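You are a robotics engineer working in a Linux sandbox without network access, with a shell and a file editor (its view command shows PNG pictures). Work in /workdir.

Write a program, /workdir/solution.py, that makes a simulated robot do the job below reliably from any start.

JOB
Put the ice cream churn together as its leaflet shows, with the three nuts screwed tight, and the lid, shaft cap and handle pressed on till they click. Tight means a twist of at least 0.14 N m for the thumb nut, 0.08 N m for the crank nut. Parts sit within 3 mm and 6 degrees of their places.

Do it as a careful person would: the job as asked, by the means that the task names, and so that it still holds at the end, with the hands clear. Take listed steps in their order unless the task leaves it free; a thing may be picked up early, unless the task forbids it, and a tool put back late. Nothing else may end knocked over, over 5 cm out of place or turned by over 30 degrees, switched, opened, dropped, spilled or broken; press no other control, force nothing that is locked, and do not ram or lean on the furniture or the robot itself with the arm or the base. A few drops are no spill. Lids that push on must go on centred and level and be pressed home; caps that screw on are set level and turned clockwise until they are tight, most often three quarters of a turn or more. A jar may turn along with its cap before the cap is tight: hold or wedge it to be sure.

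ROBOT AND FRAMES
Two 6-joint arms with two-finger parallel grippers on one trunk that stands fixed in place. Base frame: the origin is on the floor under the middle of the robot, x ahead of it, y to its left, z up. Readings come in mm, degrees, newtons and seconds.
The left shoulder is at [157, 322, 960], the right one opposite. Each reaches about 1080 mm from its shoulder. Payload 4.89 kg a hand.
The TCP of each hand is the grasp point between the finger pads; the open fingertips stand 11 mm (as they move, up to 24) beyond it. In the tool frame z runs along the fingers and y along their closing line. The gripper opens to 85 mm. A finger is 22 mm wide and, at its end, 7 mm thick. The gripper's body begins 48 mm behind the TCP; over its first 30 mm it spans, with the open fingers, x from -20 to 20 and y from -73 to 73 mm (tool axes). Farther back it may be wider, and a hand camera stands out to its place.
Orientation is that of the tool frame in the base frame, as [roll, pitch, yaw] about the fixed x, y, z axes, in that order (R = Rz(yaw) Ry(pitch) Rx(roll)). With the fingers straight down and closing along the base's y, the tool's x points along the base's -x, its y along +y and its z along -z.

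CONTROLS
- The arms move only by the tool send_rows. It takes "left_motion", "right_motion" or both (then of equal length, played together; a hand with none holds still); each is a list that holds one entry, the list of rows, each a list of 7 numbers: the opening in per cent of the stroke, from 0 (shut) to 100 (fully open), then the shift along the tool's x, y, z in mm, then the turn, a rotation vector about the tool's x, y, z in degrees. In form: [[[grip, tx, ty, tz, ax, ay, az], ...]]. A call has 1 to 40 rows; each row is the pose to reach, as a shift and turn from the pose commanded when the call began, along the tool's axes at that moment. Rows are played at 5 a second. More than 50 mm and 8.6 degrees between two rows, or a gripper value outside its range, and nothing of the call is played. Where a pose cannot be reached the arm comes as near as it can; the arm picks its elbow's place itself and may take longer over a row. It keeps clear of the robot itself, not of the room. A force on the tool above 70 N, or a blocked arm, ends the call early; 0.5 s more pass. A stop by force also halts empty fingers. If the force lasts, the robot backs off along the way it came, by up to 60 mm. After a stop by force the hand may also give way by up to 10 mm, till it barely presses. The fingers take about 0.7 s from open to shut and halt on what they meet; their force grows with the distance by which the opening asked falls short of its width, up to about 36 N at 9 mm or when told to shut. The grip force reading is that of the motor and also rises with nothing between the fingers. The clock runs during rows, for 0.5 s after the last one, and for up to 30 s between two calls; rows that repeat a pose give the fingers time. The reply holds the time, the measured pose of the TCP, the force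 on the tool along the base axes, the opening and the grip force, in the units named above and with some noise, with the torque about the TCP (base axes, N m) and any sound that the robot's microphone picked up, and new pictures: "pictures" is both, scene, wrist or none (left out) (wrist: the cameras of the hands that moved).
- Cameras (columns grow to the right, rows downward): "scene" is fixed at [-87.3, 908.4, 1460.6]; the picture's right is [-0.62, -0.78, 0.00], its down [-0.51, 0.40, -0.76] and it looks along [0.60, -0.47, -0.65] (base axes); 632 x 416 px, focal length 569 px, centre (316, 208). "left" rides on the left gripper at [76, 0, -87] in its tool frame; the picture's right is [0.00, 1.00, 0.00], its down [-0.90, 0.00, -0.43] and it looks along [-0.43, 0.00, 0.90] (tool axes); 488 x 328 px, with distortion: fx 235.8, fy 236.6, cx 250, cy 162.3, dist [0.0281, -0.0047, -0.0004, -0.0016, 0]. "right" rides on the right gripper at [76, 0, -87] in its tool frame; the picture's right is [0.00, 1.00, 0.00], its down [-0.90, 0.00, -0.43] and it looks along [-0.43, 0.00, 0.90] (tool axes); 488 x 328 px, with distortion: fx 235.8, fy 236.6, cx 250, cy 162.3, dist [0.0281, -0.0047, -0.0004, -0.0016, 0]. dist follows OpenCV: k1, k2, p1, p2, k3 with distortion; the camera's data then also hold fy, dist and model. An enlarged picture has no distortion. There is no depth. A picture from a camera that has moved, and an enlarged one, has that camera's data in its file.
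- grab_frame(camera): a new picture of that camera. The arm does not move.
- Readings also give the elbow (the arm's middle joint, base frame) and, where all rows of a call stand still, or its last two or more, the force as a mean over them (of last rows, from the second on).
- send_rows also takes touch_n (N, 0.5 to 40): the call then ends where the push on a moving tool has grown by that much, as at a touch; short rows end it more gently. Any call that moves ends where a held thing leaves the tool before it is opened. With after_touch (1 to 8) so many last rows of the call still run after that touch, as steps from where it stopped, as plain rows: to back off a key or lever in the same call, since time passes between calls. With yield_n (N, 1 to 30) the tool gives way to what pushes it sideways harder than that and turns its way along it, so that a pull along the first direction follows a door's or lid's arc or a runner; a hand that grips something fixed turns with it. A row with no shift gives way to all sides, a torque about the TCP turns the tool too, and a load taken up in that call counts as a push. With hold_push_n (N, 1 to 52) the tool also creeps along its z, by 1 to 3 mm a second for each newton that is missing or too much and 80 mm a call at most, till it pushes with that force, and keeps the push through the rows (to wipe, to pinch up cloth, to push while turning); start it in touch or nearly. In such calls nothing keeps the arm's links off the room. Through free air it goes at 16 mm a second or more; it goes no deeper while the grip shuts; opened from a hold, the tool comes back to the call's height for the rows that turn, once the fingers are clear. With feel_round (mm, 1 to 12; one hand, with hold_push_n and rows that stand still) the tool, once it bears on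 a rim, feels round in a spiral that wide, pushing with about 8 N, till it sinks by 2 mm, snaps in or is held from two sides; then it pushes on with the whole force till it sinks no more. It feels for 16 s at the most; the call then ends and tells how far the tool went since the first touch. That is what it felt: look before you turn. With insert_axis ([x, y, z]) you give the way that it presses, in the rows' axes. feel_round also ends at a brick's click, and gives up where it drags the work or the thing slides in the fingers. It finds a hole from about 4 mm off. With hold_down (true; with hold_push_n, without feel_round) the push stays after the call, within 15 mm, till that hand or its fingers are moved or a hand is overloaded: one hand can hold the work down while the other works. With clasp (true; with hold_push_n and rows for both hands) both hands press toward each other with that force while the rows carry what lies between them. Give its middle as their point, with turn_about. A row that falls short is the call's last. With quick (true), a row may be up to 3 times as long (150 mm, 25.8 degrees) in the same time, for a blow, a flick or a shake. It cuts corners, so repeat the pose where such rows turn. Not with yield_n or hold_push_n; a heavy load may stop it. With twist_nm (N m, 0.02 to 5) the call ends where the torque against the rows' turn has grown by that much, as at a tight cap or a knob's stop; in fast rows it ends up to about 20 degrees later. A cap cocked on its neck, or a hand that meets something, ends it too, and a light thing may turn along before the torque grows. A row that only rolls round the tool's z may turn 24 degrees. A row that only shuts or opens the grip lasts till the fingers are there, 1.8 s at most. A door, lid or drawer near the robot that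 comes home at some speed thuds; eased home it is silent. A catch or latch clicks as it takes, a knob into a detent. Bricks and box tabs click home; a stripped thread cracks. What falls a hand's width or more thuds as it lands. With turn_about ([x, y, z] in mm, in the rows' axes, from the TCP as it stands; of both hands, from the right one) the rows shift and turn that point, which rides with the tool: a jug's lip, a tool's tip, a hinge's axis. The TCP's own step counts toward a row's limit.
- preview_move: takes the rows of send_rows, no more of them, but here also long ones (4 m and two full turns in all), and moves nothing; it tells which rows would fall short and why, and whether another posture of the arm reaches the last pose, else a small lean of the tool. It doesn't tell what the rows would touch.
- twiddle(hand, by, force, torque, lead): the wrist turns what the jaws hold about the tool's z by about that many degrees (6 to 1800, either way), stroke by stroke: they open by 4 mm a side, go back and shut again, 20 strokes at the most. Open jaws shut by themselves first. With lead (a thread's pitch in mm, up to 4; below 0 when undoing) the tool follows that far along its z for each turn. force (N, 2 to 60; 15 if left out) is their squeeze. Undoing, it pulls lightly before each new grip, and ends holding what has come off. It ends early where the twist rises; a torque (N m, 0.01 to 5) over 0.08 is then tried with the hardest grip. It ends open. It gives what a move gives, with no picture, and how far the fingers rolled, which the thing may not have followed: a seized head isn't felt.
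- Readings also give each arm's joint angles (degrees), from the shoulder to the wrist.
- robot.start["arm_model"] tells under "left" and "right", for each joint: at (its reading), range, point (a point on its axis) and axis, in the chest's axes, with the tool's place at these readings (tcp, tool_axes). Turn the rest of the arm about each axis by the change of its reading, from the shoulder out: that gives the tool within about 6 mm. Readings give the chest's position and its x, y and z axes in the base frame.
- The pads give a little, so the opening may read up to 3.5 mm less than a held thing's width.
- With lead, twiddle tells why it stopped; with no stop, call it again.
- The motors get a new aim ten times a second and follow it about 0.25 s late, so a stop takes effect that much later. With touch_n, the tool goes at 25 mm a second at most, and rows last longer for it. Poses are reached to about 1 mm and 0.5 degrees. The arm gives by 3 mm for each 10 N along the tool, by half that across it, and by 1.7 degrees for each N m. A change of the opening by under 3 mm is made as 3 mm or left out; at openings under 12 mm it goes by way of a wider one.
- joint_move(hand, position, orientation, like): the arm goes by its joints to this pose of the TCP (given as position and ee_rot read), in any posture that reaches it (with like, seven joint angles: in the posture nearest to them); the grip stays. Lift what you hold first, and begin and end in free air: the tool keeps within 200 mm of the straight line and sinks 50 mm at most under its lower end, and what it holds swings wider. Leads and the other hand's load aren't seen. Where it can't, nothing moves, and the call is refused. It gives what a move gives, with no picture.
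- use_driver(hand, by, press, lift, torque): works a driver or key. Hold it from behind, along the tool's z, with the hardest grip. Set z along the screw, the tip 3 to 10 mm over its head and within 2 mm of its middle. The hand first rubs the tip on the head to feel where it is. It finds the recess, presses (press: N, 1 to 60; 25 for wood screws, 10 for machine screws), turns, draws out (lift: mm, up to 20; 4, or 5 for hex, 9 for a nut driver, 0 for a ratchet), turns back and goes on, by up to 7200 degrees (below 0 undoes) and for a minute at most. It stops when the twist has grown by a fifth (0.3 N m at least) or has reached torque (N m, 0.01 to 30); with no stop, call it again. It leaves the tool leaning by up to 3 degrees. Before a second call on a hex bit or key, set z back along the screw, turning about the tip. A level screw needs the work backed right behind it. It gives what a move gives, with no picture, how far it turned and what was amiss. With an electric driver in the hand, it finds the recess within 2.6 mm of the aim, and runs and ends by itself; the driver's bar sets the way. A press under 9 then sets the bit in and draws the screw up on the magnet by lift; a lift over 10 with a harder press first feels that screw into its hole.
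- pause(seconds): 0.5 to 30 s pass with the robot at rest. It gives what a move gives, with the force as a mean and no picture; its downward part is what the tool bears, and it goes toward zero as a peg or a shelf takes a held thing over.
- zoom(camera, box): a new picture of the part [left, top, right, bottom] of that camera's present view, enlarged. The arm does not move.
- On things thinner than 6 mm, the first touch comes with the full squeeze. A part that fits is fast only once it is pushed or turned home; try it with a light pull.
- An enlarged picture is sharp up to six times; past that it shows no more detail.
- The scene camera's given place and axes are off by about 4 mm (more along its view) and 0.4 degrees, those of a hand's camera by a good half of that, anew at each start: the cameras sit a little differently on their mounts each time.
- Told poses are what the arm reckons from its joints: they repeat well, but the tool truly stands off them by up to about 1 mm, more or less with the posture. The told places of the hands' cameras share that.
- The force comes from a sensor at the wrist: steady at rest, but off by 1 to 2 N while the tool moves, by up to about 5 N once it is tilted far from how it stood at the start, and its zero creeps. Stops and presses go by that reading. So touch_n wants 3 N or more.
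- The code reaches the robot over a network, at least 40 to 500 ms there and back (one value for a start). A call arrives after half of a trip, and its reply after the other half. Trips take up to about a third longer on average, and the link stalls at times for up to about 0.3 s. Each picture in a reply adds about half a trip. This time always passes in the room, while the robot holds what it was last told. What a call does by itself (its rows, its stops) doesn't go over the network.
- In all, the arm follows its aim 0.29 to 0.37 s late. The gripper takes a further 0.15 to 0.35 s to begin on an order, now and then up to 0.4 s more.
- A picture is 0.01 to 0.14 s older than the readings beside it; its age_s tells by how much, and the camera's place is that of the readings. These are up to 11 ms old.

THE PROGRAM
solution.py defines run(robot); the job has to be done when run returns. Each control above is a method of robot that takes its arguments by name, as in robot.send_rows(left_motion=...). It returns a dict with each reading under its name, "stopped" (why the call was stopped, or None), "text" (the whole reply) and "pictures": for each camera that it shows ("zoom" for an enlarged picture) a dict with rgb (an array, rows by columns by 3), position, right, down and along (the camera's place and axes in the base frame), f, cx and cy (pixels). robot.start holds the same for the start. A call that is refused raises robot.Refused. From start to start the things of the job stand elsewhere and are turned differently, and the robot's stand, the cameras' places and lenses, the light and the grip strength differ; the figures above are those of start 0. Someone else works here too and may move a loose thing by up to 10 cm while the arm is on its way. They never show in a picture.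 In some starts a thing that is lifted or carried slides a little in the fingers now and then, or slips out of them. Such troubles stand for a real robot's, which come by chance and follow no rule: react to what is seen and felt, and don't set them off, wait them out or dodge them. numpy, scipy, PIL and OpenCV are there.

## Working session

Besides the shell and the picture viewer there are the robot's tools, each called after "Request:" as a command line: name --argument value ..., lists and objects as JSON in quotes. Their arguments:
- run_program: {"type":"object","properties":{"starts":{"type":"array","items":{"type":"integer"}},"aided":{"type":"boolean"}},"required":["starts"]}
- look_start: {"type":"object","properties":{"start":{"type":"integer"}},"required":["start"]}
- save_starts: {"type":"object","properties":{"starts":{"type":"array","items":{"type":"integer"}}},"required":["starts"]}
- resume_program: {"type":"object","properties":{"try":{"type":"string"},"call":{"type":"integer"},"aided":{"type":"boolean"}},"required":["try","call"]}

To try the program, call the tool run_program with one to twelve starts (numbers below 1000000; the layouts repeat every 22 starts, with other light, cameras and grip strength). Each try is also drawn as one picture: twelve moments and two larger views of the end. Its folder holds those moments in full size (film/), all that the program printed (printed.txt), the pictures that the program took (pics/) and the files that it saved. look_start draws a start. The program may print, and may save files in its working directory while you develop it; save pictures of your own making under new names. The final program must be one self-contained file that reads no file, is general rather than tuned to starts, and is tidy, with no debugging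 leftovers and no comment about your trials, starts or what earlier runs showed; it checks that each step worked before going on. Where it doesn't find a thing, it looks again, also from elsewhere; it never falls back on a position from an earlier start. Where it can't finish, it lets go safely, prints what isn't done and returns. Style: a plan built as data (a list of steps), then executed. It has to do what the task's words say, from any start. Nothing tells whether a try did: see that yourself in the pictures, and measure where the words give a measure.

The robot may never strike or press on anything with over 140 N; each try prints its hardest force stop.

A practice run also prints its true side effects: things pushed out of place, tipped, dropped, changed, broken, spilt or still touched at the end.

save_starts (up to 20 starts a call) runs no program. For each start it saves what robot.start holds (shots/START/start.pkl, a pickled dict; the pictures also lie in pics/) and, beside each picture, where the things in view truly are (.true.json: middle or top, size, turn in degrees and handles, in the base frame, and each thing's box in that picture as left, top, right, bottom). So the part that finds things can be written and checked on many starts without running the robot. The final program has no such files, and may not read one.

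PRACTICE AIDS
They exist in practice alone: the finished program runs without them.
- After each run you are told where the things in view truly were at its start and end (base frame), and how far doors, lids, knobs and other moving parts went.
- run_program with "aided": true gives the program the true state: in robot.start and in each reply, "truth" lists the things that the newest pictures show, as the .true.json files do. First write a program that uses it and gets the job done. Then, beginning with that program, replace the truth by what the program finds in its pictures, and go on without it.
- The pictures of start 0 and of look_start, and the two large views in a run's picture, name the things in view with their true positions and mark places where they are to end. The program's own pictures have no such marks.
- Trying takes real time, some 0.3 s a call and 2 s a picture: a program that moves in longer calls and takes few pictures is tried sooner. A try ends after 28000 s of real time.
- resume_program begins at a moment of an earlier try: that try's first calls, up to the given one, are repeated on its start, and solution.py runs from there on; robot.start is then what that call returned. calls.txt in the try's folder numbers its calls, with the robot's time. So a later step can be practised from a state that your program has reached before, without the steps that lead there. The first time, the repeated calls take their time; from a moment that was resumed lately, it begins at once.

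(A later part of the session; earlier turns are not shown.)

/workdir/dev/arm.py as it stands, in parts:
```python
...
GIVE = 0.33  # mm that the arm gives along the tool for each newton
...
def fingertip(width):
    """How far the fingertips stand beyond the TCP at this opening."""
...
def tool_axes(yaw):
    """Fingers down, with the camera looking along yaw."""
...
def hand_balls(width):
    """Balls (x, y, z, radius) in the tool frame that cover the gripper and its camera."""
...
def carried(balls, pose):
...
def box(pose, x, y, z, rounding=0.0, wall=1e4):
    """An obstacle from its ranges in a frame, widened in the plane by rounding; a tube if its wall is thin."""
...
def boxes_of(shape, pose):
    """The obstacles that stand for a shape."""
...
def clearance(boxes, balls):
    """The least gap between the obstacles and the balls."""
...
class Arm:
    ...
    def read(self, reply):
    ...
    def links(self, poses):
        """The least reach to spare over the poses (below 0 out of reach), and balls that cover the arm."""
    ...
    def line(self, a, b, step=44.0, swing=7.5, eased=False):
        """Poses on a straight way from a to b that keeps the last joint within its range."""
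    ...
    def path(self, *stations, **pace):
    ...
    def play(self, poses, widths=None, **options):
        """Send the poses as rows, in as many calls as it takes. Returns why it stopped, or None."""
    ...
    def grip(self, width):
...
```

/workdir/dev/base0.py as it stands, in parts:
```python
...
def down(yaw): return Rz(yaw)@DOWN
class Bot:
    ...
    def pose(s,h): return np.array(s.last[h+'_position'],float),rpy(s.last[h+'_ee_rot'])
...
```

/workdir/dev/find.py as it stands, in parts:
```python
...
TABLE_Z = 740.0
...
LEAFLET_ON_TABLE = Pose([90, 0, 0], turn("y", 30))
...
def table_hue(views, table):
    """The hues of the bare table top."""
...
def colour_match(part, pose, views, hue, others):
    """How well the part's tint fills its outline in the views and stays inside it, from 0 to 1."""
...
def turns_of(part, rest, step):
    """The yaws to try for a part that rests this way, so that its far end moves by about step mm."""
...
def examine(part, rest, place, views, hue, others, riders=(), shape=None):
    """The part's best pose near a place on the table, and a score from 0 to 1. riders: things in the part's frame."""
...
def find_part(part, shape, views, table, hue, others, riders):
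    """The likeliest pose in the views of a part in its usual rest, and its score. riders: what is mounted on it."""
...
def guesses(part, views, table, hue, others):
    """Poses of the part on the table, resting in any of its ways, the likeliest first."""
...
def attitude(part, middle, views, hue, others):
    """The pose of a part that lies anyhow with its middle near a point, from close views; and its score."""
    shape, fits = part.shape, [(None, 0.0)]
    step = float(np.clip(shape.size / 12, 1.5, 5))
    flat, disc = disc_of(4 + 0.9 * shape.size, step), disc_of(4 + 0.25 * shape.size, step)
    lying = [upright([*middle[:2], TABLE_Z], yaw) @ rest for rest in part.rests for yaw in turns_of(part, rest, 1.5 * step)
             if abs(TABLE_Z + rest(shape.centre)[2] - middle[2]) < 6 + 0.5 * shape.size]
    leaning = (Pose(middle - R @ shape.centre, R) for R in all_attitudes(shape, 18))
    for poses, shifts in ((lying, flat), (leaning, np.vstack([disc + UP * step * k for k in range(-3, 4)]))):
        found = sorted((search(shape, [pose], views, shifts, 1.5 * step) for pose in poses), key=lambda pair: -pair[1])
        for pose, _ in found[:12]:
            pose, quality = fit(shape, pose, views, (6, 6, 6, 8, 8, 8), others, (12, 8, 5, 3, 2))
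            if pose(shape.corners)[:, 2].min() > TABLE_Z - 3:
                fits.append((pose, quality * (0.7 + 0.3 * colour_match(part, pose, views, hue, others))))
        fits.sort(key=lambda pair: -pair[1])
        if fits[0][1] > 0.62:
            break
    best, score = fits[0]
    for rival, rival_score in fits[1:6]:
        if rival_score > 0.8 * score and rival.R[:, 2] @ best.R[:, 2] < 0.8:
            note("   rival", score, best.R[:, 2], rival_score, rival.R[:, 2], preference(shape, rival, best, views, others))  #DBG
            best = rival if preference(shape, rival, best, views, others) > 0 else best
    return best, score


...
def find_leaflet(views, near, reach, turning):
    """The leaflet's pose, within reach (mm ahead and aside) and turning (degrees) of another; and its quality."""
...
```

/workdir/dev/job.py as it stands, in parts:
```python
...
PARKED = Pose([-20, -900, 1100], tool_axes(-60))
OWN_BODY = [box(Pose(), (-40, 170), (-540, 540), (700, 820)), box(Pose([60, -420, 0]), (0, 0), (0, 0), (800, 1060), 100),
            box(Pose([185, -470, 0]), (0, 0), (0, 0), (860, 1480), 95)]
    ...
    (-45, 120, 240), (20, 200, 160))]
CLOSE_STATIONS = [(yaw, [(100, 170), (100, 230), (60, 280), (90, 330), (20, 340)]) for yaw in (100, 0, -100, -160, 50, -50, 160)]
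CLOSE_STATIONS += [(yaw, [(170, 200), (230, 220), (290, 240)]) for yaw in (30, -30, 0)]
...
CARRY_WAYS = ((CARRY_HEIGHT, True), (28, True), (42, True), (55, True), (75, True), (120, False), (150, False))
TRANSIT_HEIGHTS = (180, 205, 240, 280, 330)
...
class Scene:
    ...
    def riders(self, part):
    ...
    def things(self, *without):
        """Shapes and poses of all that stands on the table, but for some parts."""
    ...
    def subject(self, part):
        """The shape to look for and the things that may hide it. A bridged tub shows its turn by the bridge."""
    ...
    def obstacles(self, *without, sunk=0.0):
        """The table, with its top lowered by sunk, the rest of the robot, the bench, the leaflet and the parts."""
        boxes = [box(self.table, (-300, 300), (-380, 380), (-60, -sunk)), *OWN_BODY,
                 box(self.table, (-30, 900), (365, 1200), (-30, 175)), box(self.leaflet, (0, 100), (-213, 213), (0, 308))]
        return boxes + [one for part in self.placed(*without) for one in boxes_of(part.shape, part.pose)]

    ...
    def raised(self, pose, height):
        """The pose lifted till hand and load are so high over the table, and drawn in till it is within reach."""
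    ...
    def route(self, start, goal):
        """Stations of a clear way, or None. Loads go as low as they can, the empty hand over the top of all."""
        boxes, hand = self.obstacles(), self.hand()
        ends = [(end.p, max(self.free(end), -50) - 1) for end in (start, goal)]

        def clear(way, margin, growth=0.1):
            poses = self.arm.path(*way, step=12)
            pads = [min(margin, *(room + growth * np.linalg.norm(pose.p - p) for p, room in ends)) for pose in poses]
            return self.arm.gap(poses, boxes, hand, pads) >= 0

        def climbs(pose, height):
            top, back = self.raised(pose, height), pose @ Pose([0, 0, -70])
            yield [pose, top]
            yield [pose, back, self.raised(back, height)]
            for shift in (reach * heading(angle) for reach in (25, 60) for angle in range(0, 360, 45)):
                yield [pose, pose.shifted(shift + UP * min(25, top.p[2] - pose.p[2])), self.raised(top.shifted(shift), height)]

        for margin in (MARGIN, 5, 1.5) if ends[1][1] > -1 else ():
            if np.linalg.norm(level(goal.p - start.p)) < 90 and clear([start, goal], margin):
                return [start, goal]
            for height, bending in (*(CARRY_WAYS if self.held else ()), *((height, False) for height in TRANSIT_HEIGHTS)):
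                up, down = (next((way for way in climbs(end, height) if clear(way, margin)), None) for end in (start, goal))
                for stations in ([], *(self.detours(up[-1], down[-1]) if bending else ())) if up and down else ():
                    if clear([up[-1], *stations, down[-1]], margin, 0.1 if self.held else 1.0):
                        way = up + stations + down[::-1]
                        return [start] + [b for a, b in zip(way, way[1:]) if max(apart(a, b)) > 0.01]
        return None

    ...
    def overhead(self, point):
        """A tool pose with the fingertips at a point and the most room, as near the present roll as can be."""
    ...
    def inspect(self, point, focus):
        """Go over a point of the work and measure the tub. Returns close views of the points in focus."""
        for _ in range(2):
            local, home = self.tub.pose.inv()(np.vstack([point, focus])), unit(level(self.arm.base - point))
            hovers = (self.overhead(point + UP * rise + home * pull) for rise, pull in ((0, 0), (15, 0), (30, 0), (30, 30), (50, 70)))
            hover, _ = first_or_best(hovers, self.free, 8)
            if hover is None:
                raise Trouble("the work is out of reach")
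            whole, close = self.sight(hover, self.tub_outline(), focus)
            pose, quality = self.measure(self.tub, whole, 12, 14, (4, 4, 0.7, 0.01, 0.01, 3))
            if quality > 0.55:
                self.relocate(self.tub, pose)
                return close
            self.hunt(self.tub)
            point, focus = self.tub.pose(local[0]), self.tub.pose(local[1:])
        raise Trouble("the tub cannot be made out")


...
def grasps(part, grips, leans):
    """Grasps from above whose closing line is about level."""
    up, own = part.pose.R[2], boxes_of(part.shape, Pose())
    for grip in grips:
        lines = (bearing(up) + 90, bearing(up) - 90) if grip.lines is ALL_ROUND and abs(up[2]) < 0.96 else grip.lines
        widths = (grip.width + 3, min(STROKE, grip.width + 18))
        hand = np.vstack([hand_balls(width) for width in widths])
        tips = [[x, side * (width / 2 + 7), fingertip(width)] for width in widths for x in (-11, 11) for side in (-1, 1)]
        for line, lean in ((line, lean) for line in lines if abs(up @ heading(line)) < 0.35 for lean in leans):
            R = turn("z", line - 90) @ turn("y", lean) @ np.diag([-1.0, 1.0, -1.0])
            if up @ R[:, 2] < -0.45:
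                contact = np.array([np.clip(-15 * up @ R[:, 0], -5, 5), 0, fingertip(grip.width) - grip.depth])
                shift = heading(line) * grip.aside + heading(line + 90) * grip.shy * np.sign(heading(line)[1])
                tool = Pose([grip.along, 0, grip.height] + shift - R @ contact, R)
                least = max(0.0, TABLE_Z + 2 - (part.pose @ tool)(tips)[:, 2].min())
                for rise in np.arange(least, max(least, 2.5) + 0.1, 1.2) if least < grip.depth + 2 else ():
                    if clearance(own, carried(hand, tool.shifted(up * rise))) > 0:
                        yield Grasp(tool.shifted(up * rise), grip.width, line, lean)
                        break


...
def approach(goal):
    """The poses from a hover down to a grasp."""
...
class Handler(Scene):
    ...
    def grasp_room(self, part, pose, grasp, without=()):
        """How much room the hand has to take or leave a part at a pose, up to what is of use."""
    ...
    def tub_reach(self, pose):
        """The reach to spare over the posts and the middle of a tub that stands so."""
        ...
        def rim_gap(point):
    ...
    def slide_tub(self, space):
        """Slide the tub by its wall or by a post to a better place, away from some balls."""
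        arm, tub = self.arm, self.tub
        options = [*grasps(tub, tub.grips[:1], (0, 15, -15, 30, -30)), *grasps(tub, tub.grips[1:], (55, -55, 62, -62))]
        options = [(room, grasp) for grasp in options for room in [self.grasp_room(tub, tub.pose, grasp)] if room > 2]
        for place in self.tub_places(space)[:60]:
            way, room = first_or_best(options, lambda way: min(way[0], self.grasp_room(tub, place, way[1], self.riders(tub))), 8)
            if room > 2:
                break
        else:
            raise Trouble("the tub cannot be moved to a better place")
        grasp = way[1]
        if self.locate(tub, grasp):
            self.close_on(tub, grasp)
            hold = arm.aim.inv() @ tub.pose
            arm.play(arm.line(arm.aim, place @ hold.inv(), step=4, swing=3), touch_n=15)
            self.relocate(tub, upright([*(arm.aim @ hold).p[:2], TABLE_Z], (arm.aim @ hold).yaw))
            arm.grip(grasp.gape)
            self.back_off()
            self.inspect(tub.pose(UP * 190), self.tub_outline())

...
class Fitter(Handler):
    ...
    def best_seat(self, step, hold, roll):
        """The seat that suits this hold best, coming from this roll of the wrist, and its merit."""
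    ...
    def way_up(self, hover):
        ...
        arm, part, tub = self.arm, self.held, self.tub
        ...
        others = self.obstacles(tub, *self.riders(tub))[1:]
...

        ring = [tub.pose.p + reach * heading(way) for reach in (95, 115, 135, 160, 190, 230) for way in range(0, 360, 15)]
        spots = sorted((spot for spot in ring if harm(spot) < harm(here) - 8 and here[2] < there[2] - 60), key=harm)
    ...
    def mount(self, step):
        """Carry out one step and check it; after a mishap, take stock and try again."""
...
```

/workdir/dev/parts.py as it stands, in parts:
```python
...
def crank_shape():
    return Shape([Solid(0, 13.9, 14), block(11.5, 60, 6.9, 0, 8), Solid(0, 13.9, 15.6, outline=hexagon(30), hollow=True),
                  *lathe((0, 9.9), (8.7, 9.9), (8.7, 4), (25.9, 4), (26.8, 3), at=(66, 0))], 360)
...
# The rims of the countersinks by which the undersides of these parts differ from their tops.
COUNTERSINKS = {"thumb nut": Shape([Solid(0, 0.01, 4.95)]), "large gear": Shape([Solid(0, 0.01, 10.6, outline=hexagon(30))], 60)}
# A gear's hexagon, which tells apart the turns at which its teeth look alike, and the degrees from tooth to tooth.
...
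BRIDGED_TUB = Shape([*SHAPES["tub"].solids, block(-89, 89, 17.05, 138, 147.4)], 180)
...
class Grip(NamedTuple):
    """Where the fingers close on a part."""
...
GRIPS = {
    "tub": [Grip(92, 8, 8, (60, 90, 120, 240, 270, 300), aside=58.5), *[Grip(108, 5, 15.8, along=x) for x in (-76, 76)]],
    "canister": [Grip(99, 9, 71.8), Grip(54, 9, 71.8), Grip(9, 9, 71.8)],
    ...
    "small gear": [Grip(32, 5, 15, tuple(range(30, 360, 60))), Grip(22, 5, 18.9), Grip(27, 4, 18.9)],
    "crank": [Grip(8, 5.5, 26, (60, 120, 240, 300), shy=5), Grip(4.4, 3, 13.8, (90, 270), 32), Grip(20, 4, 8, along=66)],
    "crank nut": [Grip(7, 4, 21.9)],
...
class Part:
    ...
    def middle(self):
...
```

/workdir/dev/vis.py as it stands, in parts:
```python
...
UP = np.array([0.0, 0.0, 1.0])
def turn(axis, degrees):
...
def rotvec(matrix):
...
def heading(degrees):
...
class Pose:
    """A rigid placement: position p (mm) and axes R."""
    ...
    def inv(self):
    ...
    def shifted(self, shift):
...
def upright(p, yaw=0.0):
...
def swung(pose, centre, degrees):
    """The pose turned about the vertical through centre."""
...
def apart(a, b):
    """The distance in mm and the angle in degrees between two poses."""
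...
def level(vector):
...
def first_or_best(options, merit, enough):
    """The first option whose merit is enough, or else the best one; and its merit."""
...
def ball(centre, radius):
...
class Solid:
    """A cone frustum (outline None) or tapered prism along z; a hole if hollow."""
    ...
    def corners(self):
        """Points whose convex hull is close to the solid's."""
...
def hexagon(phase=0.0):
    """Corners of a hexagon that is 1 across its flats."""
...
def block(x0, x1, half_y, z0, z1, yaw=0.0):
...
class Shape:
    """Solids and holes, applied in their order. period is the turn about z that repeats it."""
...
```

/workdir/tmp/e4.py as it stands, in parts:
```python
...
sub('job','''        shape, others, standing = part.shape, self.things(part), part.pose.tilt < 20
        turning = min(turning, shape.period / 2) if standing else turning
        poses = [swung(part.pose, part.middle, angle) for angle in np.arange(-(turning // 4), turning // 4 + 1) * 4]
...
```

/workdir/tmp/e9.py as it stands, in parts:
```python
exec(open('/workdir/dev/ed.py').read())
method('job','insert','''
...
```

```bash
cd /workdir; mkdir -p tmp/v8b && cp dev/{vis,parts,find,arm,job}.py tmp/v8b/; cat > tmp/e10.py <<'EOF'
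exec(open('/workdir/dev/ed.py').read())
S={f:open(f'/workdir/dev/{f}.py').read().split('\n') for f in ('vis','parts','find','arm','job')}
def L(f,n,*new):
    old=S[f][n-1]; assert len(old)>120,(f,n); ind=old[:len(old)-len(old.lstrip())]
    S[f][n-1]='\n'.join(ind+x for x in new)
L('vis',449,'angles = sorted(np.arange(-(limit // step), limit // step + 1) * step, key=abs)','return pose @ Pose(R=turn("z", max(angles, key=score)))')
L('vis',469,'moved = np.r_[mount.p, rotvec(mount.R), pose.p - start.p, rotvec(pose.R @ start.R.T), shifts.ravel()]','gradient = -stiffness * moved')
L('parts',33,'return Shape([Solid(0, 13.9, 14), block(11.5, 60, 6.9, 0, 8),','              Solid(0, 13.9, 15.6, outline=hexagon(30), hollow=True),')
L('parts',54,'COUNTERSINKS = {"thumb nut": Shape([Solid(0, 0.01, 4.95)]),','                "large gear": Shape([Solid(0, 0.01, 10.6, outline=hexagon(30))], 60)}')
L('parts',95,'"tub": [Grip(92, 8, 8, (60, 90, 120, 240, 270, 300), aside=58.5),','        Grip(108, 5, 15.8, along=-76), Grip(108, 5, 15.8, along=76)],')
L('parts',104,'"crank": [Grip(8, 5.5, 26, (60, 120, 240, 300), shy=5), Grip(4.4, 3, 13.8, (90, 270), along=32),','          Grip(20, 4, 8, along=66)],')
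L('find',18,'rgb = cv2.undistort(np.asarray(picture["rgb"]), lens, np.array(picture["dist"]), None, ideal)','picture = dict(picture, rgb=rgb)')
L('find',119,'height = min(corners[:, 2].min() + 0.5 * extent[2], corners[:, 2].mean())','grid = table(np.stack([x, y, np.full_like(x, height)], -1))')
L('find',155,'both = np.sqrt(quality * colour_match(part, pose, views, hue, others))','return max(both, quality - 0.1) if part.kind == "canister" else both')
L('find',186,'found = examine(part, part.rests[0], place, views, hue, others, riders, shape)','best = max(best, found, key=lambda pair: pair[1])')
L('find',228,'lying = [upright([*middle[:2], TABLE_Z], yaw) @ rest','         for rest in part.rests for yaw in turns_of(part, rest, 1.5 * step)')
L('find',291,'ahead, aside = (range(-limit, limit + 1, 3) for limit in reach)','shifts = np.array([(x, y, 0.0) for x in ahead for y in aside])')
L('arm',58,'half = max(0.0, width - 8) / 2','between = [(0, y, fingertip(width) - 11, 11) for y in np.linspace(-half, half, 7)]')
L('arm',151,'across = np.sqrt(self.UPPER ** 2 - along ** 2)','elbow = self.base + line * along[:, None] + np.cross(line, left) * across[:, None]')
L('arm',171,'hands = np.array([carried(hand, pose) for pose in poses])','return min(clearance(boxes, hands + grown), clearance(boxes, links + grown))')
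L('job',68,'OWN_BODY = [box(Pose(), (-40, 170), (-540, 540), (700, 820)),','            box(Pose([60, -420, 0]), (0, 0), (0, 0), (800, 1060), 100),')
L('job',78,'CLOSE_STATIONS = [(yaw, [(100, 170), (100, 230), (60, 280), (90, 330), (20, 340)])','                  for yaw in (100, 0, -100, -160, 50, -50, 160)]')
L('job',102,"self.misses = []  # the grasps tried since a part was last taken: where it seemed to be, and the tool's pose")
L('job',122,'if part is self.tub and bridge.mounted:','    return BRIDGED_TUB, self.things(part, bridge)','return part.shape, self.things(part)')
L('job',127,'box(self.table, (-30, 900), (365, 1200), (-30, 175)),','box(self.leaflet, (0, 100), (-213, 213), (0, 308))]')
L('job',177,'aside = pose.shifted(shift + UP * min(25, top.p[2] - pose.p[2]))','yield [pose, aside, self.raised(top.shifted(shift), height)]')
L('job',182,'for height, bending in (CARRY_WAYS if self.held else ()) + tuple((h, False) for h in TRANSIT_HEIGHTS):')
L('job',183,'up, down = (next((way for way in climbs(end, height) if clear(way, margin)), None)','            for end in (start, goal))')
L('job',280,'self.hue = table_hue(views, self.table)','self.leaflet, _ = find_leaflet(views, self.table @ LEAFLET_ON_TABLE, (51, 120), 3)')
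L('job',300,'shape, others = self.subject(part)[0], self.things(part, *riders)','pose, score = find_part(part, shape, views, self.table, self.hue, others, riders)')
L('job',338,'"""Look for a part that is not where it was thought to be: nearby, then from all over, then from lower down."""')
L('job',353,'poses = guesses(part, views, self.table, self.hue, self.things())','middles = [pose(part.shape.centre) for pose in poses]')
L('job',363,'new = all(np.linalg.norm(middle - other) > 0.5 * part.shape.size + 5 for other in tried)','if new and len(tried) < limit:')
L('job',413,'turning = min(turning, shape.period / 2) if standing else turning','pivot = part.pose.p if part.mounted else part.middle')
L('job',437,'hovers = (self.overhead(point + UP * rise + home * pull)','          for rise, pull in ((0, 0), (15, 0), (30, 0), (30, 30), (50, 70)))')
L('job',472,'tips = [[x, side * (width / 2 + 7), fingertip(width)]','        for width in widths for x in (-11, 11) for side in (-1, 1)]')
L('job',528,'"""How to let go of a part so that it ends nearest to upright: the cost, its stance, and whether it stays so."""')
L('job',564,'cost = pull * np.linalg.norm(level(spot - near)) + 8 * (x < -220)','rated.append((min(clearance(boxes, balls), 35) - cost, spot))')
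L('job',568,'"""A free place to leave the part, held so, in this stance (if lying, with its top toward the arm); or None."""')
L('job',586,'hovers = (before @ grasp.tool @ Pose([0, 0, -back]) for back in (55, 70, 85, 100))','hover, _ = first_or_best(hovers, self.free, 2)')
L('job',620,'touched = arm.play(arm.path(arm.aim, approach(goal)[1], goal, step=5, swing=5), touch_n=5)','if touched and apart(arm.pose, goal)[0] > 2:')
L('job',687,'"""The like for getting a part out of a tight place as it lies: with the fingers less open, off its middle."""')
L('job',718,'boxes = self.obstacles(tub, *riders)[1:]','work = [one for part in (tub, *riders) for one in boxes_of(part.shape, part.pose)]')
L('job',726,'handy = -200 < x < 0 and abs(y) < 250 and self.tub_reach(pose) > 18','return handy and min(swept) >= min(4, rim_gap(tub.pose.p))')
L('job',742,'way, room = first_or_best(','    options, lambda way: min(way[0], self.grasp_room(tub, place, way[1], self.riders(tub))), 8)')
L('job',762,'hands = [carried(hand_balls(grasp.gape), pose) for pose in poses[::2]]','space = np.vstack([*hands, *self.arm.links(poses[::4])[1]])')
L('job',814,'merit += self.best_seat(step, grasp.tool.inv(), roll)[1]','best = max(best, (merit, grasp), key=lambda pair: pair[0])')
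L('job',818,'"""Measure a mounted part again, which may have turned. A crank far from its place is sought all round."""')
L('job',832,'focus = np.vstack([ball(mouth, 30)] + [ball(part.middle, 36) for part in near[-1:]])','views = self.inspect(mouth + UP * 30, focus)')
L('job',871,'ring = [tub.pose.p + reach * heading(way)','        for reach in (95, 115, 135, 160, 190, 230) for way in range(0, 360, 15)]')
L('job',949,'over = arm.aim.shifted(UP * max(0, top.p[2] + 8 - arm.aim.p[2]))','arm.play(arm.path(arm.aim, over, top.shifted(8 * UP), step=12))')
L('job',957,'depth = max(0.5, GIVE * (force + zero - arm.force[2]))','arm.play(arm.line(arm.aim, arm.aim.shifted(-UP * depth), step=2))')
L('job',997,'height = part.grip.height + fingertip(part.grip.width) - part.grip.depth','tool = Pose(axis + UP * height, tool_axes(arm.aim.yaw + 180))')
L('job',1121,'starts = [Pose(top, tool_axes(crank.pose.yaw + flip)) for flip in (0, 180)]','ways = [[swung(start, axis, angle) for angle in angles] for start in starts]')
L('job',1142,'stations = (helper.aim, Pose([330, -700, 1150], tool_axes(-30)), PARKED)','helper.play(helper.path(*stations, step=100, swing=20, eased=True), quick=True)')
for f in S: open(f'/workdir/dev/{f}.py','w').write('\n'.join(S[f]))
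EOF
python3 tmp/e10.py; python3 dev/lint.py; python3 dev/build.py; cat tmp/all.txt | cut -c1-170
```

```text
unused local any_way {'parts'}
unused def press
unused local press {'step'}
unused def screw
2344 lines; over 120: 0 over 130: 0 max 120
2461 lines
0 OK t771 calls353 pics152 carry8211 high1731 rise2321 cpu63 ['first thumb nut/30', 'sw135', 'up1:second thumb nut:0s'] [596. 285.]
1 OK t778 calls363 pics156 carry8478 high1553 rise2363 cpu78 ['lid/20', 'first thumb nut/20', 'sw130'] [646. -77.]
2 OK t776 calls355 pics152 carry9245 high2185 rise2541 cpu64 ['canister/40', 'sw130'] [637. -73.]
3 OK t729 calls341 pics148 carry7454 high1618 rise2394 cpu105 ['up2:canister:10s', 'sw130', 'up2:handle:15s'] [695.  30.]
4 OK t754 calls351 pics152 carry8076 high1633 rise2443 cpu96 ['canister/30', 'up2:canister:8s', 'sw130', 'up2:handle:10s'] [649.   5.]
5 OK t816 calls364 pics156 carry10969 high1983 rise2598 cpu87 ['canister/10', 'dasher/20', 'sw130'] [775.  55.]
6 OK t728 calls340 pics148 carry7146 high1759 rise2258 cpu74 ['sw130', 'up1:small gear:0s', 'up2:handle:9s'] [599. 501.]
7 OK t819 calls372 pics160 carry9643 high1769 rise2540 cpu77 ['dasher/20', 'sw130', 'up1:large gear:0s', 'crank/10*', 'crank nut/10'] [676.  -8.]
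8 OK t745 calls343 pics148 carry8570 high1674 rise2239 cpu59 ['sw130', 'up2:shaft cap:10s'] [607. 535.]
9 OK t836 calls382 pics164 carry10179 high1707 rise2468 cpu68 ['canister/10', 'dasher/50', 'sw130', 'shaft cap/20', 'handle/2'] [762.  37.]
10 OK t777 calls355 pics152 carry9615 high1735 rise2545 cpu85 ['sw130', 'small gear/30'] [662.  57.]
11 OK t810 calls371 pics160 carry8863 high1639 rise2472 cpu79 ['dasher/20', 'sw130', 'up1:large gear:5s', 'shaft cap/10', 'handle/2'] [706.  63.]
12 OK t796 calls363 pics156 carry9422 high1653 rise2491 cpu77 ['sw130', 'large gear/10', 'shaft cap/30', 'up1:crank:0s'] [724.  82.]
13 OK t781 calls366 pics159 carry7169 high1648 rise2314 cpu66 ['dasher/10', 'sw130', 'crank nut/20', 'handle/2'] [683.  47.]
14 OK t769 calls353 pics152 carry8535 high1783 rise2430 cpu95 ['up1:first thumb nut:0s', 'sw130', 'shaft cap/10'] [586. 435.]
15 OK t854 calls392 pics170 carry10448 high1700 rise2534 cpu96 ['DRAG from [807.  16. 740.]', 'canister/10', 'dasher/30', 'lid/10', 'sw130', 'up1:crank:11s', 'crank nut/2
16 OK t740 calls348 pics152 carry6959 high1586 rise2239 cpu63 ['sw130', 'large gear/20', 'up1:crank:0s'] [638. 485.]
17 OK t766 calls344 pics148 carry7722 high1838 rise2341 cpu70 ['sw135', 'up1:crank:2s', 'up1:crank nut:11s'] [630. 576.]
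18 OK t785 calls363 pics156 carry8879 high1694 rise2417 cpu69 ['sw130', 'second thumb nut/20', 'crank/30'] [702.  26.]
19 OK t757 calls350 pics152 carry7990 high1712 rise2327 cpu59 ['sw130', 'large gear/20', 'up1:crank:11s'] [621. -88.]
20 OK t763 calls350 pics152 carry7632 high1544 rise2267 cpu54 ['dasher/10', 'sw130', 'up1:crank nut:0s'] [708. -33.]
21 OK t755 calls350 pics152 carry7785 high1552 rise2285 cpu54 ['dasher/10', 'up1:lid:0s', 'sw130'] [708.  44.]
```

Request:
run_program --starts '[120,121,122,123,124,125,126,127,128,129,130,131]' --aided false

```text
start 120: the program ran to its end; ended at 1825 s after 700 calls; force stops 0; side effects: none; picture: runs/030_start120/film.png
truly, at the start (base frame, mm): churn tub middle [662.0, 57.0, 820.0], turned -136.0 degrees; churn canister middle [829.0, 124.0, 794.0], turned -140.0 degrees; churn dasher middle [917.0, 216.0, 814.0], turned 170.0 degrees; gear bridge middle [586.0, 239.0, 770.0], turned -142.0 degrees; large gear middle [732.0, 233.0, 745.0], turned -179.0 degrees; small gear middle [717.0, -33.0, 760.0], turned -88.0 degrees; churn crank middle [470.0, -96.0, 753.0], turned -63.0 degrees; canister lid middle [789.0, 318.0, 751.0], turned -62.0 degrees; thumb nut middle [739.0, 464.0, 747.0], turned -7.0 degrees; thumb nut middle [539.0, 90.0, 747.0], turned -120.0 degrees; shaft cap middle [674.0, 321.0, 747.0], turned -60.0 degrees; crank nut middle [456.0, 55.0, 748.0], turned -51.0 degrees; crank handle middle [438.0, -9.0, 753.0], turned -20.0 degrees; churn leaflet middle [836.0, -118.0, 873.0], turned -135.0 degrees
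truly, at the end (base frame, mm): churn tub middle [660.0, 54.0, 820.0], turned -136.0 degrees; churn canister middle [660.0, 54.0, 806.0], turned -155.0 degrees; churn dasher middle [666.0, 53.0, 830.0], turned 82.0 degrees; gear bridge middle [659.0, 54.0, 908.0], turned -136.0 degrees; large gear middle [659.0, 54.0, 893.0], turned 129.0 degrees; small gear middle [634.0, 29.0, 908.0], turned 39.0 degrees; churn crank middle [603.0, 38.0, 926.0], turned 164.0 degrees; canister lid middle [660.0, 54.0, 864.0], turned -91.0 degrees; thumb nut middle [605.0, 1.0, 895.0], turned -57.0 degrees; thumb nut middle [714.0, 107.0, 895.0], turned -133.0 degrees; shaft cap middle [659.0, 54.0, 905.0], turned -141.0 degrees; crank nut middle [634.0, 30.0, 937.0], turned -48.0 degrees; crank handle middle [569.0, 48.0, 939.0], turned 159.0 degrees; churn leaflet middle [836.0, -118.0, 873.0], turned -135.0 degrees
the dasher slipped out of the fingers
the bridge slipped out of the fingers
the handle slipped out of the fingers
The churn is put together.

start 121: the simulator could not run this start; take another

start 122: the simulator could not run this start; take another

start 123: the program ran to its end; ended at 457 s after 174 calls; force stops 0; side effects: none; picture: runs/030_start123/film.png
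truly, at the start (base frame, mm): churn tub middle [683.0, 47.0, 820.0], turned -35.0 degrees; churn canister middle [815.0, 196.0, 794.0], turned -46.0 degrees; churn dasher middle [955.0, 183.0, 814.0], turned -42.0 degrees; gear bridge middle [631.0, 175.0, 770.0], turned -135.0 degrees; large gear middle [809.0, 339.0, 745.0], turned 169.0 degrees; small gear middle [620.0, -70.0, 760.0], turned 148.0 degrees; churn crank middle [531.0, -15.0, 753.0], turned -113.0 degrees; canister lid middle [905.0, 283.0, 751.0], turned 127.0 degrees; thumb nut middle [613.0, 223.0, 747.0], turned 98.0 degrees; thumb nut middle [521.0, 84.0, 747.0], turned -176.0 degrees; shaft cap middle [920.0, 391.0, 747.0], turned -119.0 degrees; crank nut middle [793.0, -19.0, 748.0], turned -7.0 degrees; crank handle middle [587.0, -145.0, 752.0], turned 95.0 degrees; churn leaflet middle [899.0, -99.0, 873.0], turned -136.0 degrees
truly, at the end (base frame, mm): churn tub middle [683.0, 47.0, 820.0], turned -35.0 degrees; churn canister middle [815.0, 196.0, 794.0], turned -46.0 degrees; churn dasher middle [955.0, 183.0, 814.0], turned -42.0 degrees; gear bridge middle [631.0, 175.0, 770.0], turned -135.0 degrees; large gear middle [809.0, 339.0, 745.0], turned 169.0 degrees; small gear middle [620.0, -70.0, 760.0], turned 148.0 degrees; churn crank middle [531.0, -15.0, 753.0], turned -113.0 degrees; canister lid middle [905.0, 283.0, 751.0], turned 127.0 degrees; thumb nut middle [613.0, 223.0, 747.0], turned 98.0 degrees; thumb nut middle [521.0, 84.0, 747.0], turned -176.0 degrees; shaft cap middle [920.0, 391.0, 747.0], turned -119.0 degrees; crank nut middle [793.0, -19.0, 748.0], turned -7.0 degrees; crank handle middle [587.0, -145.0, 752.0], turned 95.0 degrees; churn leaflet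 middle [911.0, -108.0, 873.0], turned -132.0 degrees
Stopped: the canister is nowhere to be seen. Not done: mount the canister; mount the dasher; mount the lid; mount the bridge; mount the first thumb nut; mount the second thumb nut; mount the large gear; mount the shaft cap; mount the small gear; mount the crank; mount the crank nut; mount the handle; turn the crank to where the leaflet shows it.

start 124: the simulator could not run this start; take another

start 125: the simulator could not run this start; take another

start 126: the simulator could not run this start; take another

start 127: the program ran to its end; ended at 1735 s after 685 calls; force stops 0; side effects: none; picture: runs/030_start127/film.png
truly, at the start (base frame, mm): churn tub middle [630.0, 576.0, 820.0], turned 0.0 degrees; churn canister middle [705.0, 724.0, 794.0], turned -111.0 degrees; churn dasher middle [784.0, 910.0, 814.0], turned 124.0 degrees; gear bridge middle [495.0, 280.0, 770.0], turned 0.0 degrees; large gear middle [498.0, 728.0, 745.0], turned 117.0 degrees; small gear middle [575.0, 741.0, 760.0], turned 90.0 degrees; churn crank middle [656.0, 412.0, 753.0], turned -40.0 degrees; canister lid middle [473.0, 884.0, 751.0], turned -79.0 degrees; thumb nut middle [438.0, 712.0, 747.0], turned 3.0 degrees; thumb nut middle [426.0, 659.0, 747.0], turned -43.0 degrees; shaft cap middle [550.0, 810.0, 747.0], turned -18.0 degrees; crank nut middle [488.0, 576.0, 748.0], turned 152.0 degrees; crank handle middle [429.0, 545.0, 752.0], turned -125.0 degrees
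truly, at the end (base frame, mm): churn tub middle [630.0, 578.0, 820.0], turned 0.0 degrees; churn canister middle [630.0, 579.0, 806.0], turned -127.0 degrees; churn dasher middle [636.0, 575.0, 830.0], turned 58.0 degrees; gear bridge middle [630.0, 579.0, 908.0], turned 180.0 degrees; large gear middle [630.0, 579.0, 893.0], turned 45.0 degrees; small gear middle [594.0, 579.0, 908.0], turned 177.0 degrees; churn crank middle [578.0, 606.0, 926.0], turned 121.0 degrees; canister lid middle [630.0, 579.0, 864.0], turned -115.0 degrees; thumb nut middle [554.0, 578.0, 895.0], turned -21.0 degrees; thumb nut middle [706.0, 577.0, 895.0], turned -179.0 degrees; shaft cap middle [630.0, 579.0, 905.0], turned -82.0 degrees; crank nut middle [595.0, 579.0, 937.0], turned 158.0 degrees; crank handle middle [559.0, 636.0, 939.0], turned -34.0 degrees; churn leaflet middle [877.0, 615.0, 873.0], turned -90.0 degrees
the fingers missed the lid
the first thumb nut is not between the fingers
The churn is put together.

start 128: the program ran to its end; ended at 1594 s after 629 calls; force stops 0; side effects: none; picture: runs/030_start128/film.png
truly, at the start (base frame, mm): churn tub middle [702.0, 26.0, 820.0], turned -135.0 degrees; churn canister middle [854.0, 122.0, 794.0], turned -138.0 degrees; churn dasher middle [742.0, 275.0, 814.0], turned 41.0 degrees; gear bridge middle [619.0, 163.0, 770.0], turned -133.0 degrees; large gear middle [484.0, 47.0, 745.0], turned -171.0 degrees; small gear middle [545.0, -104.0, 760.0], turned -1.0 degrees; churn crank middle [644.0, -96.0, 753.0], turned -43.0 degrees; canister lid middle [805.0, 395.0, 751.0], turned -33.0 degrees; thumb nut middle [809.0, 202.0, 747.0], turned -63.0 degrees; thumb nut middle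 [612.0, 77.0, 747.0], turned -90.0 degrees; shaft cap middle [584.0, 206.0, 747.0], turned 13.0 degrees; crank nut middle [691.0, 164.0, 748.0], turned -165.0 degrees; crank handle middle [625.0, -171.0, 752.0], turned -99.0 degrees
truly, at the end (base frame, mm): churn tub middle [703.0, 28.0, 820.0], turned -138.0 degrees; churn canister middle [703.0, 28.0, 806.0], turned -160.0 degrees; churn dasher middle [698.0, 23.0, 831.0], turned -40.0 degrees; gear bridge middle [702.0, 28.0, 908.0], turned -138.0 degrees; large gear middle [702.0, 29.0, 893.0], turned 128.0 degrees; small gear middle [676.0, 5.0, 908.0], turned -143.0 degrees; churn crank middle [646.0, 15.0, 926.0], turned 162.0 degrees; canister lid middle [703.0, 28.0, 864.0], turned -71.0 degrees; thumb nut middle [647.0, -23.0, 895.0], turned -87.0 degrees; thumb nut middle [760.0, 79.0, 895.0], turned -105.0 degrees; shaft cap middle [702.0, 29.0, 905.0], turned -53.0 degrees; crank nut middle [676.0, 5.0, 937.0], turned -176.0 degrees; crank handle middle [612.0, 25.0, 939.0], turned -148.0 degrees; churn leaflet middle [930.0, -73.0, 873.0], turned -136.0 degrees
the fingers missed the second thumb nut
The churn is put together.

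start 129: the program did not end by itself; ended at 41 s after 24 calls; force stops 0; side effects: none; picture: runs/030_start129/film.png
truly, at the start (base frame, mm): churn tub middle [621.0, -88.0, 820.0], turned 148.0 degrees; churn canister middle [796.0, 31.0, 794.0], turned -168.0 degrees; churn dasher middle [762.0, 332.0, 814.0], turned -50.0 degrees; gear bridge middle [548.0, 106.0, 770.0], turned -137.0 degrees; large gear middle [945.0, 158.0, 745.0], turned -111.0 degrees; small gear middle [630.0, 223.0, 760.0], turned 4.0 degrees; churn crank middle [549.0, -269.0, 753.0], turned 46.0 degrees; canister lid middle [748.0, 220.0, 751.0], turned -130.0 degrees; thumb nut middle [846.0, 190.0, 747.0], turned -157.0 degrees; thumb nut middle [889.0, 211.0, 747.0], turned 26.0 degrees; shaft cap middle [567.0, 52.0, 747.0], turned 57.0 degrees; crank nut middle [359.0, -120.0, 748.0], turned 64.0 degrees; crank handle middle [472.0, 115.0, 752.0], turned 134.0 degrees; churn leaflet middle [821.0, -194.0, 873.0], turned -135.0 degrees
truly, at the end (base frame, mm): churn tub middle [621.0, -88.0, 820.0], turned 148.0 degrees; churn canister middle [796.0, 31.0, 794.0], turned -168.0 degrees; churn dasher middle [762.0, 332.0, 814.0], turned -50.0 degrees; gear bridge middle [548.0, 106.0, 770.0], turned -137.0 degrees; large gear middle [945.0, 158.0, 745.0], turned -111.0 degrees; small gear middle [630.0, 223.0, 760.0], turned 4.0 degrees; churn crank middle [549.0, -269.0, 753.0], turned 46.0 degrees; canister lid middle [748.0, 220.0, 751.0], turned -130.0 degrees; thumb nut middle [846.0, 190.0, 747.0], turned -157.0 degrees; thumb nut middle [889.0, 211.0, 747.0], turned 26.0 degrees; shaft cap middle [567.0, 52.0, 747.0], turned 57.0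 degrees; crank nut middle [359.0, -120.0, 748.0], turned 64.0 degrees; crank handle middle [472.0, 115.0, 752.0], turned 134.0 degrees; churn leaflet middle [821.0, -194.0, 873.0], turned -135.0 degrees

start 130: the program ran to its end; ended at 1817 s after 659 calls; force stops 0; side effects: none; picture: runs/030_start130/film.png
truly, at the start (base frame, mm): churn tub middle [708.0, -33.0, 820.0], turned 28.0 degrees; churn canister middle [768.0, 132.0, 794.0], turned -43.0 degrees; churn dasher middle [939.0, 164.0, 814.0], turned 34.0 degrees; gear bridge middle [633.0, 154.0, 770.0], turned 26.0 degrees; large gear middle [872.0, 227.0, 745.0], turned 68.0 degrees; small gear middle [404.0, -27.0, 760.0], turned -45.0 degrees; churn crank middle [354.0, -92.0, 753.0], turned -178.0 degrees; canister lid middle [828.0, 362.0, 751.0], turned 148.0 degrees; thumb nut middle [844.0, 99.0, 747.0], turned -72.0 degrees; thumb nut middle [471.0, -13.0, 747.0], turned -20.0 degrees; shaft cap middle [782.0, 271.0, 747.0], turned 136.0 degrees; crank nut middle [577.0, -115.0, 748.0], turned 140.0 degrees; crank handle middle [494.0, 83.0, 752.0], turned 91.0 degrees
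truly, at the end (base frame, mm): churn tub middle [707.0, -34.0, 820.0], turned 29.0 degrees; churn canister middle [708.0, -35.0, 806.0], turned -59.0 degrees; churn dasher middle [706.0, -41.0, 830.0], turned -13.0 degrees; gear bridge middle [708.0, -34.0, 908.0], turned -152.0 degrees; large gear middle [708.0, -34.0, 893.0], turned 35.0 degrees; small gear middle [677.0, -51.0, 908.0], turned 23.0 degrees; churn crank middle [650.0, -34.0, 926.0], turned 147.0 degrees; canister lid middle [708.0, -35.0, 864.0], turned 118.0 degrees; thumb nut middle [641.0, -70.0, 895.0], turned -93.0 degrees; thumb nut middle [774.0, 2.0, 895.0], turned -30.0 degrees; shaft cap middle [708.0, -34.0, 905.0], turned 89.0 degrees; crank nut middle [677.0, -51.0, 937.0], turned 141.0 degrees; crank handle middle [620.0, -15.0, 939.0], turned -172.0 degrees; churn leaflet middle [878.0, -150.0, 873.0], turned -135.0 degrees
the large gear slipped out of the fingers
the shaft cap slipped out of the fingers
The churn is put together.

start 131: the program ran to its end; ended at 1578 s after 597 calls; force stops 0; side effects: none; picture: runs/030_start131/film.png
truly, at the start (base frame, mm): churn tub middle [708.0, 44.0, 820.0], turned -141.0 degrees; churn canister middle [662.0, 327.0, 794.0], turned -150.0 degrees; churn dasher middle [944.0, 177.0, 814.0], turned -6.0 degrees; gear bridge middle [505.0, 61.0, 770.0], turned -165.0 degrees; large gear middle [574.0, -63.0, 745.0], turned -72.0 degrees; small gear middle [642.0, -90.0, 760.0], turned -36.0 degrees; churn crank middle [361.0, -26.0, 753.0], turned 73.0 degrees; canister lid middle [828.0, 153.0, 751.0], turned 138.0 degrees; thumb nut middle [841.0, 336.0, 747.0], turned 124.0 degrees; thumb nut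 middle [550.0, 208.0, 747.0], turned -91.0 degrees; shaft cap middle [874.0, 289.0, 747.0], turned 21.0 degrees; crank nut middle [602.0, -132.0, 748.0], turned 54.0 degrees; crank handle middle [387.0, -110.0, 753.0], turned -163.0 degrees; churn leaflet middle [843.0, -114.0, 873.0], turned -135.0 degrees
truly, at the end (base frame, mm): churn tub middle [707.0, 39.0, 820.0], turned -145.0 degrees; churn canister middle [706.0, 39.0, 806.0], turned 180.0 degrees; churn dasher middle [700.0, 36.0, 831.0], turned -65.0 degrees; gear bridge middle [706.0, 38.0, 908.0], turned -145.0 degrees; large gear middle [706.0, 39.0, 893.0], turned -78.0 degrees; small gear middle [678.0, 18.0, 908.0], turned 29.0 degrees; churn crank middle [648.0, 32.0, 926.0], turned 154.0 degrees; canister lid middle [706.0, 39.0, 864.0], turned 119.0 degrees; thumb nut middle [644.0, -4.0, 895.0], turned 89.0 degrees; thumb nut middle [769.0, 83.0, 895.0], turned -101.0 degrees; shaft cap middle [706.0, 39.0, 905.0], turned -40.0 degrees; crank nut middle [678.0, 18.0, 937.0], turned 53.0 degrees; crank handle middle [617.0, 47.0, 939.0], turned -24.0 degrees; churn leaflet middle [843.0, -114.0, 873.0], turned -135.0 degrees
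The churn is put together.
```

```bash
cd /workdir; ls -la runs | grep 030; for s in 121 122 124 129; do echo == $s; ls -la runs/030_start$s 2>/dev/null | head -14; tail -n 5 runs/030_start$s/printed.txt 2>/dev/null| cut -c1-200; done; df -h /workdir /tmp | cut -c1-100; free -m; du -sh runs
```

```text
drwxr-xr-x   4 agent agent 12288 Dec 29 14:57 030_start120
drwxr-xr-x   4 agent agent  4096 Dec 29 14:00 030_start121
drwxr-xr-x   4 agent agent  4096 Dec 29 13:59 030_start122
drwxr-xr-x   4 agent agent  4096 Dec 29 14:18 030_start123
drwxr-xr-x   4 agent agent  4096 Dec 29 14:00 030_start124
drwxr-xr-x   4 agent agent  4096 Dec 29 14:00 030_start125
drwxr-xr-x   4 agent agent  4096 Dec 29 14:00 030_start126
drwxr-xr-x   4 agent agent 12288 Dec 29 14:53 030_start127
drwxr-xr-x   4 agent agent  4096 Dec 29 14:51 030_start128
drwxr-xr-x   4 agent agent  4096 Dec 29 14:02 030_start129
drwxr-xr-x   4 agent agent  4096 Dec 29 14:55 030_start130
drwxr-xr-x   4 agent agent  4096 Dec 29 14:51 030_start131
== 121
total 156
drwxr-xr-x   4 agent agent   4096 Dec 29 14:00 .
drwxr-xr-x 102 agent agent   4096 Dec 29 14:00 ..
drwxr-xr-x   2 agent agent   4096 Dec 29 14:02 .link
-rw-r--r--   1 agent agent   1260 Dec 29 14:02 moves.txt
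drwxr-xr-x   2 agent agent   4096 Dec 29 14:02 pics
-rw-r--r--   1 agent agent      0 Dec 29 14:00 printed.txt
-rw-r--r--   1 agent agent 129533 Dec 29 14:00 solution.py
-rw-r--r--   1 agent agent   3194 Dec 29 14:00 state_1.pkl
-rw-r--r--   1 agent agent   3338 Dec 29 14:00 state_2.pkl
== 122
total 156
drwxr-xr-x   4 agent agent   4096 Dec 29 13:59 .
drwxr-xr-x 102 agent agent   4096 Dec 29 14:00 ..
drwxr-xr-x   2 agent agent   4096 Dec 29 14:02 .link
-rw-r--r--   1 agent agent   1439 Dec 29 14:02 moves.txt
drwxr-xr-x   2 agent agent   4096 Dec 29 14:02 pics
-rw-r--r--   1 agent agent      0 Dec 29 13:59 printed.txt
-rw-r--r--   1 agent agent 129533 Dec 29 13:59 solution.py
-rw-r--r--   1 agent agent   3194 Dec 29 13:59 state_1.pkl
-rw-r--r--   1 agent agent   3338 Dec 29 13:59 state_2.pkl
== 124
total 156
drwxr-xr-x   4 agent agent   4096 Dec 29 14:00 .
drwxr-xr-x 102 agent agent   4096 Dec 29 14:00 ..
drwxr-xr-x   2 agent agent   4096 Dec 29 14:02 .link
-rw-r--r--   1 agent agent   1308 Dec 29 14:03 moves.txt
drwxr-xr-x   2 agent agent   4096 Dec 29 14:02 pics
-rw-r--r--   1 agent agent      0 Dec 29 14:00 printed.txt
-rw-r--r--   1 agent agent 129533 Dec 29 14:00 solution.py
-rw-r--r--   1 agent agent   3194 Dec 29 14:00 state_1.pkl
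-rw-r--r--   1 agent agent   3338 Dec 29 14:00 state_2.pkl
== 129
total 1624
drwxr-xr-x   4 agent agent    4096 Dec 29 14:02 .
drwxr-xr-x 102 agent agent    4096 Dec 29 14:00 ..
-rw-r--r--   1 agent agent     380 Jan  1  1970 calls.txt
drwxr-xr-x   2 agent agent    4096 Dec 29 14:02 film
-rw-r--r--   1 agent agent 1498071 Jan  1  1970 film.png
-rw-r--r--   1 agent agent    2157 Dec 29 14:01 moves.txt
drwxr-xr-x   2 agent agent    4096 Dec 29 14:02 pics
-rw-r--r--   1 agent agent       0 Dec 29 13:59 printed.txt
-rw-r--r--   1 agent agent  129533 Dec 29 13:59 solution.py
-rw-r--r--   1 agent agent    3194 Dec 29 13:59 state_1.pkl
-rw-r--r--   1 agent agent    3338 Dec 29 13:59 state_2.pkl
Filesystem      Size  Used Avail Use% Mounted on
/dev/vda        252G  5.7G   76G   7% /
/dev/vda        252G  5.7G   76G   7% /
               total        used        free      shared  buff/cache   available
Mem:            3984         360        3569          13         295        3624
Swap:              0           0           0
4.1G	runs
```

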